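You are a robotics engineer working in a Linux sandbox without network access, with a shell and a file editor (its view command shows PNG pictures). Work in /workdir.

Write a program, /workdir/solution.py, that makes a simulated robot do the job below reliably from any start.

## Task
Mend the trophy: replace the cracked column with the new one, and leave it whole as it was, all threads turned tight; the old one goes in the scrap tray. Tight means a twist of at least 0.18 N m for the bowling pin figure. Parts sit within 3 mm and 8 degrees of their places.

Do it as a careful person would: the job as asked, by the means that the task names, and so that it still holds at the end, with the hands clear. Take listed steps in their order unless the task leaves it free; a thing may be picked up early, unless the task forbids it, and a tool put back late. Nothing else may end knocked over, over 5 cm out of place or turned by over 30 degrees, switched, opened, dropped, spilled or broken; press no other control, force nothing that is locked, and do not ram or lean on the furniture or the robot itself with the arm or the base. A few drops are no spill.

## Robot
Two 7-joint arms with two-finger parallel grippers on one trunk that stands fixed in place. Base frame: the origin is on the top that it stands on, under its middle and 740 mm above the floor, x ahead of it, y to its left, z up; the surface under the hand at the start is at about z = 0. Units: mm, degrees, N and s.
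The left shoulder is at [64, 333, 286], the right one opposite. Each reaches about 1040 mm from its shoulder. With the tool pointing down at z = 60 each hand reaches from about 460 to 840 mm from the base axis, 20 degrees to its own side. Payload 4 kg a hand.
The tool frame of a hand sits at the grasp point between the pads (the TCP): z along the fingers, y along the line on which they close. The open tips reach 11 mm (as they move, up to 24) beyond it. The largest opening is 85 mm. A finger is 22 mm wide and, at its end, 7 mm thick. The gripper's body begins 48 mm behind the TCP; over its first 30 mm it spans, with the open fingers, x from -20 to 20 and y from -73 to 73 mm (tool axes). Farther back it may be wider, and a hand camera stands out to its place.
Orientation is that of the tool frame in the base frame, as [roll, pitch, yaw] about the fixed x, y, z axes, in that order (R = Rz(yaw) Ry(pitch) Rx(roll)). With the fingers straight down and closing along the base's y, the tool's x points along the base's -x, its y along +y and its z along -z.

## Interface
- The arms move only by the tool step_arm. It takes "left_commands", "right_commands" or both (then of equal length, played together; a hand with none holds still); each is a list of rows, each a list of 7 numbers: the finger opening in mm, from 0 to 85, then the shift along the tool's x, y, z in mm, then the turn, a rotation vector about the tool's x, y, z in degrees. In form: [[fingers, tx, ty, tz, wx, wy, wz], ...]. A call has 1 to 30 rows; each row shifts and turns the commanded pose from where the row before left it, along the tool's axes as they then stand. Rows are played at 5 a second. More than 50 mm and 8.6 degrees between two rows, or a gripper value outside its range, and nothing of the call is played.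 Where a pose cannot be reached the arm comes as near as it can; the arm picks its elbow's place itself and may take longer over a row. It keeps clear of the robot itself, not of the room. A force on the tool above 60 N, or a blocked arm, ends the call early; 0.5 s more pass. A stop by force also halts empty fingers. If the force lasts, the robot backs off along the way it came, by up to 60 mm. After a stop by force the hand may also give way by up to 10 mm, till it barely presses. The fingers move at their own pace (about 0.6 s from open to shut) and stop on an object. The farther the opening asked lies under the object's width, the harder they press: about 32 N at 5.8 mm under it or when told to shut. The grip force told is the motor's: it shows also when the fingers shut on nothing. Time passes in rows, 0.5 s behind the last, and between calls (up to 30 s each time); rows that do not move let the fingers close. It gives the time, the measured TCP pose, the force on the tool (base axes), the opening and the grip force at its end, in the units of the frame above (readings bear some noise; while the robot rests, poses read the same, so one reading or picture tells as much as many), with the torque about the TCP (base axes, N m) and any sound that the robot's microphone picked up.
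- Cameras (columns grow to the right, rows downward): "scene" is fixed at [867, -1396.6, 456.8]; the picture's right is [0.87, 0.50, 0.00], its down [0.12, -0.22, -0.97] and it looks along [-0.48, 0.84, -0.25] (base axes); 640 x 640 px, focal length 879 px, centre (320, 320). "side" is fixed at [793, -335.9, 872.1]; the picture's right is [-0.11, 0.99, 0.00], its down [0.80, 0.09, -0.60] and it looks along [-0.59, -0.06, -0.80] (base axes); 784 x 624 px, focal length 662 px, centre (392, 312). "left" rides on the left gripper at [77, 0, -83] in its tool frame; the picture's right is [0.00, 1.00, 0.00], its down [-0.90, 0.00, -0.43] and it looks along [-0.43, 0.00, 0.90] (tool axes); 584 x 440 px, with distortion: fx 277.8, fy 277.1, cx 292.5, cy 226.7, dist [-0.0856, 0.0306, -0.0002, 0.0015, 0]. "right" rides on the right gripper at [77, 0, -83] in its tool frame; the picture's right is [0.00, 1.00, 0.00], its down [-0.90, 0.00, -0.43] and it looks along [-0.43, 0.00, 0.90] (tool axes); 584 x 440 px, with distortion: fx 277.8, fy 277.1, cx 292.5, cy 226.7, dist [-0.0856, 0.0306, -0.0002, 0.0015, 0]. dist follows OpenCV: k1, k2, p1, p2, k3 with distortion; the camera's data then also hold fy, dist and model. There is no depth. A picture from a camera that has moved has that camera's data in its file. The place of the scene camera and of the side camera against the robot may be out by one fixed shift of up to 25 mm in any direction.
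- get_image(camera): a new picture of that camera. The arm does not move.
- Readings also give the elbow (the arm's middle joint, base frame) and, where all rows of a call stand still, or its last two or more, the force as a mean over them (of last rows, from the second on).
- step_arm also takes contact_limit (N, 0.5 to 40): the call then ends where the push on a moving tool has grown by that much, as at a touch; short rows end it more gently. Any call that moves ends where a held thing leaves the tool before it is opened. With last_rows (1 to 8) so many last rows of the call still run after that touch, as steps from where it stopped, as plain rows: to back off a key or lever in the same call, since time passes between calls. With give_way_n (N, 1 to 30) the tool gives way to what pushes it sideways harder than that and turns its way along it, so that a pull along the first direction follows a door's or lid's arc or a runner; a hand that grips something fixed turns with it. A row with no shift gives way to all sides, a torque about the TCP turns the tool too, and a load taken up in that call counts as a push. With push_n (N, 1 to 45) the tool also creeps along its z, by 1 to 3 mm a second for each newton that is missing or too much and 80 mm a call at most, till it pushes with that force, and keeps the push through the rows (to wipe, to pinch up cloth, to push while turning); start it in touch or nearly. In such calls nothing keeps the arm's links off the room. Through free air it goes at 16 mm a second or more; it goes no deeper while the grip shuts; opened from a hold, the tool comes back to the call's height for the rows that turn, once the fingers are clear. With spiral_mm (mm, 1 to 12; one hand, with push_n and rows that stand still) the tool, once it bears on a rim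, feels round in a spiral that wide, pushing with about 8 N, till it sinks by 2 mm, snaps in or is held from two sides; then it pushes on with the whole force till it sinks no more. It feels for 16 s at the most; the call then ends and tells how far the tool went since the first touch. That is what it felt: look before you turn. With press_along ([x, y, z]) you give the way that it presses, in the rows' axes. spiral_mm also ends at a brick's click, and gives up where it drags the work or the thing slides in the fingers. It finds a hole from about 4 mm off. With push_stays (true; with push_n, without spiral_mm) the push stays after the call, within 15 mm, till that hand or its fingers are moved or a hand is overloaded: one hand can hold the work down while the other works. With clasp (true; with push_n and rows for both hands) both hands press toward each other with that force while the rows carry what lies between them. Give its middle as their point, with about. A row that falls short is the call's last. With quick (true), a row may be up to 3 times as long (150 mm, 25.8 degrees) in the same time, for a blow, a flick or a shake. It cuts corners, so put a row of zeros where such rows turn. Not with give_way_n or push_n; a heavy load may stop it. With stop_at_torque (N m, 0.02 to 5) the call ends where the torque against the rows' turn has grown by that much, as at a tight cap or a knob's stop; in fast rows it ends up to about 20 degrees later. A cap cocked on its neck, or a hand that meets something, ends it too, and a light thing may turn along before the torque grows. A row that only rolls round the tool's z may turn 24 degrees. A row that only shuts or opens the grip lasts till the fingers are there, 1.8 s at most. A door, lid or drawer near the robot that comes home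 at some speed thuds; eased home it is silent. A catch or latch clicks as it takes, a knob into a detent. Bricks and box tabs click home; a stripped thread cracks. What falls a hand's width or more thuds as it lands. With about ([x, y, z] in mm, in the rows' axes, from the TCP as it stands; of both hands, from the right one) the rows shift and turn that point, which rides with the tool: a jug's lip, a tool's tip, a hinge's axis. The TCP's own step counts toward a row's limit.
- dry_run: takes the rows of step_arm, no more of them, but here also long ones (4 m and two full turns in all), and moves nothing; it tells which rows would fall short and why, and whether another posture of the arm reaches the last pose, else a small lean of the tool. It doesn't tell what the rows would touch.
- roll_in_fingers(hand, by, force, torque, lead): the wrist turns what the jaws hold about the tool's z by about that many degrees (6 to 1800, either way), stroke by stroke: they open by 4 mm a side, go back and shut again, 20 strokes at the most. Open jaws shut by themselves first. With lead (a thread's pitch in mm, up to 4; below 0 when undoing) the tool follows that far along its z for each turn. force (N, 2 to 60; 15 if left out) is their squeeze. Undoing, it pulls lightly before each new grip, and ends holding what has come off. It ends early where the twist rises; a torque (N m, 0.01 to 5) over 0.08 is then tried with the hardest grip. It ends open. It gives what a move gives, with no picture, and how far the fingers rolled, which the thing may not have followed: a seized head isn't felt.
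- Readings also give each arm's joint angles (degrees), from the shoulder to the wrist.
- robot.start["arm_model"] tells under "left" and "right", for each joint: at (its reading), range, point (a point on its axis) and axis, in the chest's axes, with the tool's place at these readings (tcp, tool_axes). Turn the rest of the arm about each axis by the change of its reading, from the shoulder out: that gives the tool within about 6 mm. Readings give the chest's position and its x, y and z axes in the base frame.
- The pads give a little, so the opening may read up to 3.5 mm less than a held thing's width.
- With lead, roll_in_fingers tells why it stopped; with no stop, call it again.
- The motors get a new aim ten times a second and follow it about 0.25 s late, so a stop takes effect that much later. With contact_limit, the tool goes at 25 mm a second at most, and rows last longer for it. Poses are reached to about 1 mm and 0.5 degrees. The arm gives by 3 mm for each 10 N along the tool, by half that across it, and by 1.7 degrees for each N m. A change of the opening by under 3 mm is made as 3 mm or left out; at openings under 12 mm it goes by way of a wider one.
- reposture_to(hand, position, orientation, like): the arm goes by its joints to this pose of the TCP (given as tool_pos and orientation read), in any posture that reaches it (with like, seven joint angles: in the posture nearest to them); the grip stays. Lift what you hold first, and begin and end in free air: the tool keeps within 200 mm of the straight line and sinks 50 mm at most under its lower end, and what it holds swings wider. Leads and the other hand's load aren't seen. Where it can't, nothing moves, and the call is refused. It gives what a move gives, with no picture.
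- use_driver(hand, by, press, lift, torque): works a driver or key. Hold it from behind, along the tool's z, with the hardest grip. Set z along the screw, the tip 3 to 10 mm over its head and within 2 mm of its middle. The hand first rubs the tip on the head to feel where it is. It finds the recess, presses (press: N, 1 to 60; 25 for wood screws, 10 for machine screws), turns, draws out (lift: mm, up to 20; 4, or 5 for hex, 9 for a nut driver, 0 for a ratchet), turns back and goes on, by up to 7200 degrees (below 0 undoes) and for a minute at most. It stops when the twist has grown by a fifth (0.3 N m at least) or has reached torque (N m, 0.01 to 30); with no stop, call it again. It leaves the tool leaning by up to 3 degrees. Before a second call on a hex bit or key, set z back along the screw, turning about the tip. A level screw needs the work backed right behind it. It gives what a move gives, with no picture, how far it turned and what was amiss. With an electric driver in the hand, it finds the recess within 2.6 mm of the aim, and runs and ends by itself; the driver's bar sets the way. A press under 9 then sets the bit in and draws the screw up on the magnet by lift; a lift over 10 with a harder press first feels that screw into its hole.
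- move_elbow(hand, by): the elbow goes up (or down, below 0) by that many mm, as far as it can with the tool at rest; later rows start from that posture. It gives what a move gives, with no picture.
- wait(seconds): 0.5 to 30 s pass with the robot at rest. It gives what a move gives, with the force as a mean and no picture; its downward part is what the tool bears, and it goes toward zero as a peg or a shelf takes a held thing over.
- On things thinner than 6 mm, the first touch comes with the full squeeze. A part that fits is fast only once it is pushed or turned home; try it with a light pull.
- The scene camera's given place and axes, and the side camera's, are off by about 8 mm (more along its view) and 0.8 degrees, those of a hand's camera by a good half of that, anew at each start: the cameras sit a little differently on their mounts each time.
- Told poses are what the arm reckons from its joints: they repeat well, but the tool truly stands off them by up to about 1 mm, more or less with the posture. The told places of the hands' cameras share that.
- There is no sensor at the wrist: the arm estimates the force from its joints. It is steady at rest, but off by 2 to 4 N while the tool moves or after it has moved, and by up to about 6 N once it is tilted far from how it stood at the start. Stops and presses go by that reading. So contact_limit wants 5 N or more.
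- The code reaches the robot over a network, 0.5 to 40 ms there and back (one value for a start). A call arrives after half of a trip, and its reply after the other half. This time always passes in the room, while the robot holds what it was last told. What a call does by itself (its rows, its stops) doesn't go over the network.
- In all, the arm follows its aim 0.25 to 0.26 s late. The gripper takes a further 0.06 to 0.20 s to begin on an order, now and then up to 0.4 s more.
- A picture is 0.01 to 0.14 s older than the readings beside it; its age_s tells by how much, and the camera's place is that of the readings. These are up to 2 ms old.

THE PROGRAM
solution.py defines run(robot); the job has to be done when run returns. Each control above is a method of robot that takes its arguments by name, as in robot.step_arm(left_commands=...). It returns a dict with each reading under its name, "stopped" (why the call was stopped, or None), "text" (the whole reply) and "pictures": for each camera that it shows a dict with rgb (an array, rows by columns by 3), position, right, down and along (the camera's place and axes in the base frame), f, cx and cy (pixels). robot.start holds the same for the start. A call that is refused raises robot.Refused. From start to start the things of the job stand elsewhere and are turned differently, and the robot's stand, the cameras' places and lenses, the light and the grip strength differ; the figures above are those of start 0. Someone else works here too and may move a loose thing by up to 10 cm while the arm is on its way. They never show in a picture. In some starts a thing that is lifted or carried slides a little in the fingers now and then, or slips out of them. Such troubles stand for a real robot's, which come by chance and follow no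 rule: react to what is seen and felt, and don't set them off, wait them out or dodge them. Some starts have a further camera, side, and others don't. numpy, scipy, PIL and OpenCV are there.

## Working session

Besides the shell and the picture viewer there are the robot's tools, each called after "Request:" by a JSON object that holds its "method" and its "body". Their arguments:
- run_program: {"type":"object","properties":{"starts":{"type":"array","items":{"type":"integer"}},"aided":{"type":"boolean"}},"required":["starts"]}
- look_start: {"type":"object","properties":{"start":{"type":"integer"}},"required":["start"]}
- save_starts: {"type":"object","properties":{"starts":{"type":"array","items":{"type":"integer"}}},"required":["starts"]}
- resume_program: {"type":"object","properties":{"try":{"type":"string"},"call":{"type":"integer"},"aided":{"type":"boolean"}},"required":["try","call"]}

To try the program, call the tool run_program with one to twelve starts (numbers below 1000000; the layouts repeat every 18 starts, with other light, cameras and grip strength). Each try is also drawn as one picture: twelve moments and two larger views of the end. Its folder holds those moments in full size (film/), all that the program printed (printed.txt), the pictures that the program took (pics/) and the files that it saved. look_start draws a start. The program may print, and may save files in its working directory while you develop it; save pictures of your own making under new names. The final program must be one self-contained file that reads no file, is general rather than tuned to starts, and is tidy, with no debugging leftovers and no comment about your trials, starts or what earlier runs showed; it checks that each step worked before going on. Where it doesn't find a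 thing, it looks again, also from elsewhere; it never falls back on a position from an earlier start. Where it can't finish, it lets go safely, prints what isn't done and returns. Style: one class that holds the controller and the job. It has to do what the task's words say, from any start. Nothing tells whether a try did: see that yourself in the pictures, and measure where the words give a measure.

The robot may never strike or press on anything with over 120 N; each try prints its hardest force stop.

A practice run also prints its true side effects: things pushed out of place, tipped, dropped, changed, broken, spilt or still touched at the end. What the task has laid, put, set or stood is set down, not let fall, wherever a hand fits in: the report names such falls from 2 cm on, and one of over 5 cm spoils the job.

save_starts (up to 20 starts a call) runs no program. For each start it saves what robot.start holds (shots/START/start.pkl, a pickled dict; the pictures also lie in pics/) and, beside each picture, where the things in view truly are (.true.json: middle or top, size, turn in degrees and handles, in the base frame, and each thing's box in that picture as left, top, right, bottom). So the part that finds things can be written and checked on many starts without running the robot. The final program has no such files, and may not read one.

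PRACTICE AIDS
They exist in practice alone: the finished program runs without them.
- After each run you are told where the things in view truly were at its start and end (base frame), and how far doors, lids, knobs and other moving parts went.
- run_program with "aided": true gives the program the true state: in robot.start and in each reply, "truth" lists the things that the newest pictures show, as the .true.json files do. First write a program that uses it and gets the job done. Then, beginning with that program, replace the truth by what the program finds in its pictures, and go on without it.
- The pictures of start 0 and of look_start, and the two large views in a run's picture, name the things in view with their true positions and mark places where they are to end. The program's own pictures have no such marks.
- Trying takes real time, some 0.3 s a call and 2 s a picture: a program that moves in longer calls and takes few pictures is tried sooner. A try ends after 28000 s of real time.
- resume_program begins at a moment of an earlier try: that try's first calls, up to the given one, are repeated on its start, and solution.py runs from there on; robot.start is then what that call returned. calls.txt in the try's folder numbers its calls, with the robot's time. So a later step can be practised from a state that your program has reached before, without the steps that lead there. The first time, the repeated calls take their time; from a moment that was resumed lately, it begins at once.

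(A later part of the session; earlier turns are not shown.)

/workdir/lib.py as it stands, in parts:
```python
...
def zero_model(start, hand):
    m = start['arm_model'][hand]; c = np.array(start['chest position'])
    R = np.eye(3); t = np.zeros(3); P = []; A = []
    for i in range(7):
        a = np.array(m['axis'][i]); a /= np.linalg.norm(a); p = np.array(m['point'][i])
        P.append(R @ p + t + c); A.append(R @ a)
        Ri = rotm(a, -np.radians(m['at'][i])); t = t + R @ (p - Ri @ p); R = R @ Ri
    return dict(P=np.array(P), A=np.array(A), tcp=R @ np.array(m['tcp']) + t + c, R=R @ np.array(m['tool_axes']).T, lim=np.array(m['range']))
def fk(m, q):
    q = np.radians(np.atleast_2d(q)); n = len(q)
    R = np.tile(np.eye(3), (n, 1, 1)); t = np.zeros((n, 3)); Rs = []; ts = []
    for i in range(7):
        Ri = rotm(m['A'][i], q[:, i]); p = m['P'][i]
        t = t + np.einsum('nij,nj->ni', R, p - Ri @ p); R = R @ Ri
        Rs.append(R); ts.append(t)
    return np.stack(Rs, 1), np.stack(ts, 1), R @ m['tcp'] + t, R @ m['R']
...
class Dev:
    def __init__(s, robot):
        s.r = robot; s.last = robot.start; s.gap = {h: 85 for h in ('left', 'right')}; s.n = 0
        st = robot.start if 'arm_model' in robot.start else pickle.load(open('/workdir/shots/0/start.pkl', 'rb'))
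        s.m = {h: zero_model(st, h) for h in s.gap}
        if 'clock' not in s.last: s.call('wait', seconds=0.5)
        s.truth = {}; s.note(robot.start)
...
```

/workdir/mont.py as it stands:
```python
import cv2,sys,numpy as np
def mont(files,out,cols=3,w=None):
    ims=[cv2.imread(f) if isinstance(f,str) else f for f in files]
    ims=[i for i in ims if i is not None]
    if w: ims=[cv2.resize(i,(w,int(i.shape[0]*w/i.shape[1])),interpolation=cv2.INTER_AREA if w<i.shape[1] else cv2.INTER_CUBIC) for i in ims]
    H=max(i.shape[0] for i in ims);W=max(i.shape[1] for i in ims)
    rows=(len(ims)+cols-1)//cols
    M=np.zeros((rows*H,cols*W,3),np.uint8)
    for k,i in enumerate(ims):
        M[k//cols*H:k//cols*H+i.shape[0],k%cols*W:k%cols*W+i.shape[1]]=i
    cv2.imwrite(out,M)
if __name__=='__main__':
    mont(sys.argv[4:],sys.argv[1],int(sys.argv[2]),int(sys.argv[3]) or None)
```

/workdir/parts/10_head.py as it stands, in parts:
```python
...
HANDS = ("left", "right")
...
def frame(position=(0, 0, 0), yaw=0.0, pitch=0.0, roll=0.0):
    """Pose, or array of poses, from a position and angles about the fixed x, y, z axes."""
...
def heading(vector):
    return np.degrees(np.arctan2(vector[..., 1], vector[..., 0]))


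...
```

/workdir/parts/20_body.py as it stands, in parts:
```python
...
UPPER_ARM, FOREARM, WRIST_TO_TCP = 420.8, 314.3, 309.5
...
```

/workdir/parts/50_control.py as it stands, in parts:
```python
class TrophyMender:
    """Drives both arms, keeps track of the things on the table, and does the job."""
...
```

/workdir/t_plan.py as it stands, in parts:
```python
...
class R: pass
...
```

Request:
{"method": "run_program", "body": {"starts": [2,6,7,10], "aided": true}}

```text
start 2: the program ran to its end; ended at 22 s after 18 calls; force stops 0; side effects: none; picture: runs/010_start2/film.png
truly, at the start (base frame, mm): trophy base middle [269.0, -378.0, 86.0], turned -69.0 degrees; column ring middle [269.0, -378.0, 38.0], turned -69.0 degrees; column middle [192.0, -273.0, 38.0], turned 84.0 degrees; marble tier middle [269.0, -378.0, 125.0], turned -69.0 degrees; trophy riser middle [269.0, -378.0, 147.0], turned -69.0 degrees; bowling pin figure middle [269.0, -378.0, 207.0], turned -69.0 degrees; cracked column middle [269.0, -378.0, 79.0], turned -69.0 degrees; scrap tray top [415.0, -508.0, 4.0], turned -44.0 degrees; scrap tray middle [415.0, -508.0, 18.0], turned -44.0 degrees; trophy leaflet middle [357.0, -131.0, 133.0], turned -53.0 degrees
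truly, at the end (base frame, mm): trophy base middle [269.0, -378.0, 86.0], turned -69.0 degrees; column ring middle [269.0, -378.0, 38.0], turned -69.0 degrees; column middle [192.0, -273.0, 38.0], turned 84.0 degrees; marble tier middle [269.0, -378.0, 125.0], turned -69.0 degrees; trophy riser middle [269.0, -378.0, 147.0], turned -69.0 degrees; bowling pin figure middle [269.0, -378.0, 207.0], turned -69.0 degrees; cracked column middle [269.0, -378.0, 79.0], turned -69.0 degrees; scrap tray top [415.0, -508.0, 4.0], turned -44.0 degrees; trophy leaflet middle [357.0, -131.0, 133.0], turned -53.0 degrees
  #2 step_a l n10  t3/2 [259.4 139.2 469.4] st [-120.1    0. ] F [-0.4 -2.  -0.2] Mz 0.0 gap 85.1 0.0 elb 4 
  #4 step_a r n14  t6/5 [ 259.5 -138.6  469.6] st [-120.1   -0.2] F [-0.5 -0.7  0. ] Mz 0.01 gap 85.1 0.0 elb 6 
  #5 get_im l n0  v001
  #7 step_a l n17  t10/9 [260.1 138.3 469.3] st [ 0.3 -0.3] F [0.3 0.9 0.3] Mz -0.1 gap 85.1 0.1 elb 6 
  #8 get_im l n0  v002
  #10 step_a l n16  t14/12 [259.5 138.2 470.3] st [120.2   0.1] F [ 0.9 -0.6  0.7] Mz -0.09 gap 85.1 0.1 elb 10 
  #11 get_im l n0  v003
  #12 get_im r n0  v004
  #14 step_a r n17  t18/16 [ 260.6 -138.5  469.7] st [ 0.1 -0.5] F [-0.4 -0.6 -0.5] Mz -0.08 gap 85.1 0.0 elb 8 
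  #15 get_im r n0  v005
  #17 step_a r n16  t22/20 [ 260.2 -139.   469.6] st [120.1   0. ] F [-0.2  0.6  1.4] Mz 0.04 gap 85.1 0.1 elb 16 
  #18 get_im r n0  v006
{'base': (array([ 269., -378.,    0.]), -69), 'ring': (array([ 269., -378.,   34.]), -69), 'new column': (array([ 192., -273.,    0.]), 84), 'tier': (array([ 269., -378.,  117.]), -69), 'riser': (array([ 269., -378.,  133.]), -69), 'figure': (array([ 269., -378.,  161.]), -69), 'cracked column': (array([ 269., -378.,   42.]), -69), 'tray': (array([ 415., -508.,    0.]), -44), 'leaflet': (array([ 357., -131.,    0.]), -53)}

start 6: the program ran to its end; ended at 22 s after 19 calls; force stops 0; side effects: none; picture: runs/010_start6/film.png
truly, at the start (base frame, mm): trophy base middle [194.0, -59.0, 86.0], turned 175.0 degrees; column ring middle [194.0, -59.0, 38.0], turned 175.0 degrees; column middle [155.0, -179.0, 38.0], turned 67.0 degrees; marble tier middle [194.0, -59.0, 125.0], turned 175.0 degrees; trophy riser middle [194.0, -59.0, 147.0], turned 175.0 degrees; bowling pin figure middle [194.0, -59.0, 207.0], turned 175.0 degrees; cracked column middle [194.0, -59.0, 79.0], turned 175.0 degrees; scrap tray top [130.0, 190.0, 4.0], turned 90.0 degrees
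truly, at the end (base frame, mm): trophy base middle [194.0, -59.0, 86.0], turned 175.0 degrees; column ring middle [194.0, -59.0, 38.0], turned 175.0 degrees; column middle [155.0, -179.0, 38.0], turned 67.0 degrees; marble tier middle [194.0, -59.0, 125.0], turned 175.0 degrees; trophy riser middle [194.0, -59.0, 147.0], turned 175.0 degrees; bowling pin figure middle [194.0, -59.0, 207.0], turned 175.0 degrees; cracked column middle [194.0, -59.0, 79.0], turned 175.0 degrees; scrap tray top [130.0, 190.0, 4.0], turned 90.0 degrees
  #2 step_a l n7  t2/2 [259.5 138.7 469.7] st [-120.    0.] F [ 0.7 -1.1 -0.7] Mz 0.16 gap 85.1 0.1 elb 6 
  #4 step_a r n7  t4/4 [ 260.1 -138.5  469.7] st [120.2   0. ] F [ 0.1 -0.2 -1.2] Mz 0.12 gap 85.1 0.1 elb 107 
  #5 move_e r n0 by=11.522478567596295 t6/5 [ 260.  -138.7  469.8] st [120.2   0. ] F [ 0.3  0.1 -1.3] Mz 0.07 gap 85.1 0.0 elb 77 
  #6 get_im l n0  v001
  #8 step_a l n17  t10/9 [260.  138.8 469.6] st [0.3 0.1] F [ 1.2  1.5 -1.3] Mz 0.08 gap 85.1 0.1 elb 10 
  #9 get_im l n0  v002
  #11 step_a l n16  t13/12 [259.9 139.  469.5] st [119.9  -0.1] F [0.8 0.8 0.5] Mz 0.11 gap 85.1 0.2 elb 14 
  #12 get_im l n0  v003
  #13 get_im r n0  v004
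  #15 step_a r n17  t18/17 [ 260.5 -138.5  469.8] st [-0.1 -0.1] F [ 0.4 -0.1  0.4] Mz 0.08 gap 85.1 0.1 elb 36 
  #16 get_im r n0  v005
  #18 step_a r n16  t22/20 [ 260.  -138.8  469.6] st [-119.9   -0.1] F [-1.9 -1.1 -1. ] Mz 0.0 gap 85.1 0.1 elb 25 
  #19 get_im r n0  v006
{'base': (array([194., -59.,   0.]), 175), 'ring': (array([194., -59.,  34.]), 175), 'new column': (array([ 155., -179.,    0.]), 67), 'tier': (array([194., -59., 117.]), 175), 'riser': (array([194., -59., 133.]), 175), 'figure': (array([194., -59., 161.]), 175), 'cracked column': (array([194., -59.,  42.]), 175), 'tray': (array([130., 190.,   0.]), 90)}

start 7: the program ran to its end; ended at 21 s after 18 calls; force stops 0; side effects: none; picture: runs/010_start7/film.png
truly, at the start (base frame, mm): trophy base middle [179.0, 210.0, 86.0], turned -148.0 degrees; column ring middle [179.0, 210.0, 38.0], turned -148.0 degrees; column middle [29.0, 96.0, 38.0], turned -3.0 degrees; marble tier middle [179.0, 210.0, 125.0], turned -148.0 degrees; trophy riser middle [179.0, 210.0, 147.0], turned -148.0 degrees; bowling pin figure middle [179.0, 210.0, 207.0], turned -148.0 degrees; cracked column middle [179.0, 210.0, 79.0], turned -148.0 degrees; scrap tray top [120.0, -190.0, 4.0], turned -90.0 degrees; trophy leaflet middle [499.0, 185.0, 133.0], turned -106.0 degrees; scrap tray middle [120.0, -190.0, 18.0], turned -90.0 degrees
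truly, at the end (base frame, mm): trophy base middle [179.0, 210.0, 86.0], turned -148.0 degrees; column ring middle [179.0, 210.0, 38.0], turned -148.0 degrees; column middle [29.0, 96.0, 38.0], turned -3.0 degrees; marble tier middle [179.0, 210.0, 125.0], turned -148.0 degrees; trophy riser middle [179.0, 210.0, 147.0], turned -148.0 degrees; bowling pin figure middle [179.0, 210.0, 207.0], turned -148.0 degrees; cracked column middle [179.0, 210.0, 79.0], turned -148.0 degrees; scrap tray top [120.0, -190.0, 4.0], turned -90.0 degrees
  #2 step_a r n7  t2/2 [ 260.  -138.6  469.6] st [120.1   0. ] F [ 2.   0.7 -0.7] Mz -0.22 gap 85.1 0.1 elb 5 
  #4 step_a l n14  t6/5 [259.  139.  470.6] st [119.9   0.3] F [ 0.1 -0.3 -0.1] Mz -0.29 gap 85.1 0.1 elb 2 
  #5 get_im l n0  v001
  #7 step_a l n16  t9/9 [259.8 138.7 469.6] st [ 0.2 -0.1] F [-0.9 -1.  -0.2] Mz -0.24 gap 85.1 0.0 elb 5 
  #8 get_im l n0  v002
  #10 step_a l n17  t13/13 [259.6 138.8 472. ] st [-120.     0.1] F [-1.2 -0.4  1.8] Mz -0.18 gap 85.1 0.1 elb 7 
  #11 get_im l n0  v003
  #12 get_im r n0  v004
  #14 step_a r n17  t17/17 [ 260.5 -138.5  469.8] st [-0.  -0.3] F [-0.6 -0.8  0.9] Mz -0.1 gap 85.1 0.0 elb 2 
  #15 get_im r n0  v005
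  #17 step_a r n16  t21/21 [ 260.2 -138.9  469.5] st [-119.9    0. ] F [-0.3  0.   0.6] Mz -0.16 gap 85.1 0.1 elb 3 
  #18 get_im r n0  v006
{'base': (array([179., 210.,   0.]), -148), 'ring': (array([179., 210.,  34.]), -148), 'new column': (array([29., 96.,  0.]), -3), 'tier': (array([179., 210., 117.]), -148), 'riser': (array([179., 210., 133.]), -148), 'figure': (array([179., 210., 161.]), -148), 'cracked column': (array([179., 210.,  42.]), -148), 'tray': (array([ 120., -190.,    0.]), -90), 'leaflet': (array([499., 185.,   0.]), -106)}

start 10: the program ran to its end; ended at 24 s after 19 calls; force stops 0; side effects: none; picture: runs/010_start10/film.png
truly, at the start (base frame, mm): trophy base middle [235.0, -156.0, 86.0], turned -87.0 degrees; column ring middle [235.0, -156.0, 38.0], turned -87.0 degrees; column middle [295.0, -409.0, 38.0], turned -94.0 degrees; marble tier middle [235.0, -156.0, 125.0], turned -87.0 degrees; trophy riser middle [235.0, -156.0, 147.0], turned -87.0 degrees; bowling pin figure middle [235.0, -156.0, 207.0], turned -87.0 degrees; cracked column middle [235.0, -156.0, 79.0], turned -87.0 degrees; scrap tray top [396.0, -509.0, 4.0], turned -45.0 degrees; trophy leaflet middle [451.0, -48.0, 133.0], turned -48.0 degrees; scrap tray middle [396.0, -509.0, 18.0], turned -45.0 degrees
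truly, at the end (base frame, mm): trophy base middle [235.0, -156.0, 86.0], turned -87.0 degrees; column ring middle [235.0, -156.0, 38.0], turned -87.0 degrees; column middle [295.0, -409.0, 38.0], turned -94.0 degrees; marble tier middle [235.0, -156.0, 125.0], turned -87.0 degrees; trophy riser middle [235.0, -156.0, 147.0], turned -87.0 degrees; bowling pin figure middle [235.0, -156.0, 207.0], turned -87.0 degrees; cracked column middle [235.0, -156.0, 79.0], turned -87.0 degrees; scrap tray top [396.0, -509.0, 4.0], turned -45.0 degrees; trophy leaflet middle [451.0, -48.0, 133.0], turned -48.0 degrees
  #2 step_a l n10  t3/2 [259.9 138.4 469.7] st [-120.1   -0.2] F [ 0.5 -2.6  0.1] Mz -0.02 gap 85.1 0.1 elb 4 
  #4 step_a r n14  t6/5 [ 259.7 -138.7  471.4] st [-120.1    0.2] F [-0.3 -2.2 -1.8] Mz 0.0 gap 85.1 0.0 elb 40 
  #5 get_im l n0  v001
  #7 step_a l n17  t10/10 [260.3 138.4 469.6] st [0.3 0. ] F [-2.  -2.7 -1.3] Mz -0.04 gap 85.1 0.0 elb 1 
  #8 get_im l n0  v002
  #10 step_a l n16  t14/13 [260.1 138.4 470. ] st [119.9   0.2] F [-0.5 -2.2 -0.3] Mz -0.12 gap 85.1 0.2 elb 3 
  #11 get_im l n0  v003
  #12 get_im r n0  v004
  #14 step_a r n17  t18/18 [ 260.  -139.   470.6] st [ 0.1 -0.3] F [ 0.5 -0.4 -1.7] Mz -0.04 gap 85.1 0.1 elb 71 
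  #15 get_im r n0  v005
  #17 step_a r n16  t22/21 [ 260.5 -138.5  470.8] st [120.   -0.4] F [-0.9  0.3 -0.2] Mz 0.0 gap 85.1 0.0 elb 183 
  #18 move_e r n0 by=35.56776555549948 t24/23 [ 260.3 -138.2  470.8] st [119.7  -0.4] F [-0.8 -0.4 -0.2] Mz -0.08 gap 85.1 0.0 elb 70 
  #19 get_im r n0  v006
{'base': (array([ 235., -156.,    0.]), -87), 'ring': (array([ 235., -156.,   34.]), -87), 'new column': (array([ 295., -409.,    0.]), -94), 'tier': (array([ 235., -156.,  117.]), -87), 'riser': (array([ 235., -156.,  133.]), -87), 'figure': (array([ 235., -156.,  161.]), -87), 'cracked column': (array([ 235., -156.,   42.]), -87), 'tray': (array([ 396., -509.,    0.]), -45), 'leaflet': (array([451., -48.,   0.]), -48)}
```

```bash
cd /workdir; python3 - <<'E'
import pickle,glob
for s in (10,6,2):
    d=pickle.load(open(f'runs/010_start{s}/start.pkl','rb')); print(s, d['right_joint angles'], d['right_elbow'])
    for f in sorted(glob.glob(f'runs/010_start{s}/v00[456].pkl')):
        d=pickle.load(open(f,'rb')); print(d['read']['right_joint angles'], d['read']['right_elbow'])
d=pickle.load(open(f'runs/010_start10/start.pkl','rb')); print(d['arm_model']['right']['range']); print(d['text'])
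E
python3 mont.py v/a.png 3 584 runs/010_start10/pics/*_left.png runs/010_start10/pics/*_right.png; ls runs/010_start10/pics
```

```text
10 [45.8, 12.5, 77.2, 89.3, -12.2, 87.9, -148.6] [135.0, -268.2, 694.9]
[92.0, -7.0, 40.9, 81.2, 5.0, 104.0, -126.6] [68.9, -377.1, 704.1]
[112.7, -10.6, 55.4, 81.4, 8.6, 104.7, -11.7] [95.0, -393.1, 700.1]
[111.2, -10.5, 53.5, 81.6, 9.1, 104.3, 107.6] [93.1, -393.9, 701.0]
6 [124.0, -37.2, 70.0, 101.1, 34.5, 92.6, 123.1] [208.3, -530.9, 625.0]
[114.2, -11.3, 55.5, 81.7, 9.5, 104.5, 107.1] [99.1, -397.1, 699.9]
[89.1, -6.5, 39.2, 81.3, 4.1, 103.8, -5.5] [66.1, -374.1, 704.0]
[75.2, -5.6, 27.5, 81.3, 2.7, 103.4, -123.4] [56.0, -367.8, 705.1]
2 [9.3, 10.1, 41.1, 96.3, -6.8, 76.1, -147.0] [137.9, -324.1, 698.9]
[46.1, -4.2, 2.4, 80.7, 0.1, 103.3, -120.0] [43.0, -356.0, 705.1]
[49.2, -3.7, 5.0, 80.1, 0.5, 104.0, -0.3] [47.1, -353.1, 706.2]
[60.8, -4.8, 15.4, 81.0, 1.1, 103.3, 118.6] [49.1, -362.1, 704.9]
[[-175.0, 175.0], [-126.0, 126.0], [-175.0, 175.0], [2.0, 145.0], [-175.0, 175.0], [-117.0, 117.0], [-175.0, 175.0]]
clock: 0.0
left_tool_pos: [536.5, -84.8, 314.1]
left_orientation: [-180.0, 0.0, 180.0]
left_wrist_force: [-0.1, 0.0, 0.0]
left_moment: [-0.01, -0.03, 0.0]
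left_finger_gap: 85.1
left_grip_force: 0.0
left_joint angles: [41.2, 50.7, 1.5, 26.1, -1.2, 103.2, 139.4]
left_elbow: [308.0, 118.8, 552.1]
right_tool_pos: [406.6, -426.4, 372.9]
right_orientation: [180.0, 0.1, 179.9]
right_wrist_force: [-0.1, -0.1, 0.0]
right_moment: [0.01, 0.0, 0.01]
right_finger_gap: 85.1
right_grip_force: 0.1
right_joint angles: [45.8, 12.5, 77.2, 89.3, -12.2, 87.9, -148.6]
right_elbow: [135.0, -268.2, 694.9]
chest position: [-0.1, -0.1, 285.9]
chest axes: [[1.0, 0.0004, 0.0], [-0.0004, 1.0, 0.0], [0.0, 0.0, 1.0]]
000_left.json
000_left.png
000_right.json
000_right.png
000_scene.json
000_scene.png
000_side.json
000_side.png
006_left.json
006_left.png
009_left.json
009_left.png
013_left.json
013_left.png
014_right.json
014_right.png
017_right.json
017_right.png
022_right.json
022_right.png
```

View /workdir/v/a.png

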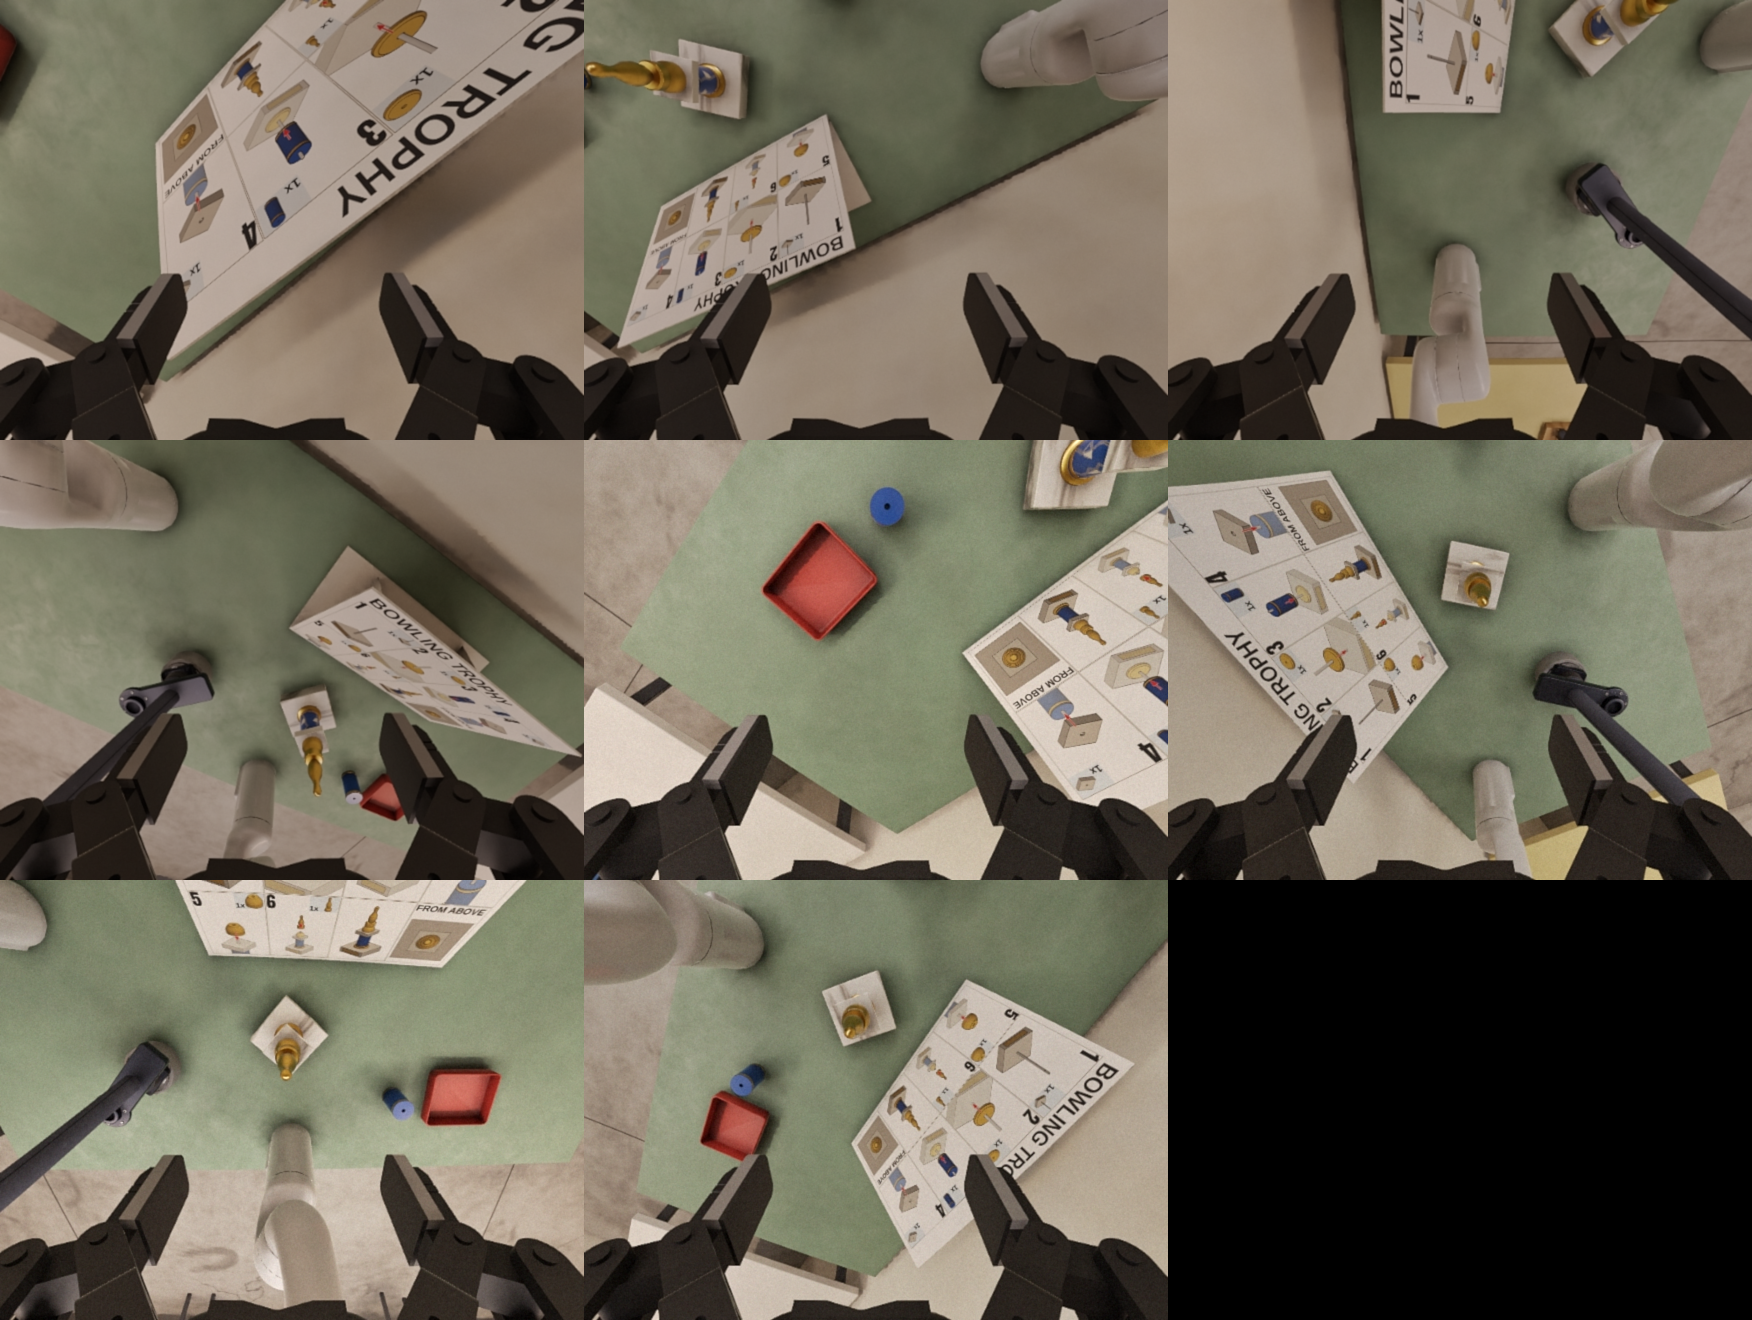

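```bash
cd /workdir; python3 - <<'E'
# check joint signs of analytic posture against the arm model
from t_plan import *
import lib
d=pickle.load(open('shots/0/start.pkl','rb')); r=R(); r.start=d; m=TrophyMender(r)
for h in HANDS:
    zm=lib.zero_model(d,h); q=np.array([30,20,0,90,25,70,40.]); _,_,p,Rm=lib.fk(zm,q); P=np.eye(4); P[:3,:3]=Rm[0]; P[:3,3]=p[0]
    sh=m.shoulder[h]; poses=P
    wrist = poses[..., :3, 3] - WRIST_TO_TCP * poses[..., :3, 2]; out=wrist-sh; bearing=heading(out)
    turn = np.swapaxes(frame(yaw=bearing, pitch=110)[..., :3, :3], -1, -2) @ poses[..., :3, :3] * [-1, -1, 1]
    print(h,m.first_joint_sense[h],bearing,heading(turn[..., :2, 2]),np.degrees(np.arccos(turn[2,2])),heading(turn[..., 2, :2] * [-1, 1]), zm['A'].round(2).tolist())
E
```

```text
left -1.0 -30.17325620534193 24.98485881921495 70.06615372602258 39.84611116120558 [[0.0, 0.0, -1.0], [-0.0, 1.0, 0.0], [0.0, 0.0, 1.0], [0.0, 1.0, -0.0], [0.0, -0.0, 1.0], [0.0, 1.0, 0.0], [0.0, -0.0, 1.0]]
right 1.0 30.17351393310634 -24.99106781677913 70.07217672926988 -39.836425680974735 [[0.0, 0.0, 1.0], [0.0, 1.0, 0.0], [0.0, -0.0, -1.0], [0.0, 1.0, 0.0], [0.0, -0.0, -1.0], [-0.0, 1.0, 0.0], [-0.0, 0.0, -1.0]]
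```

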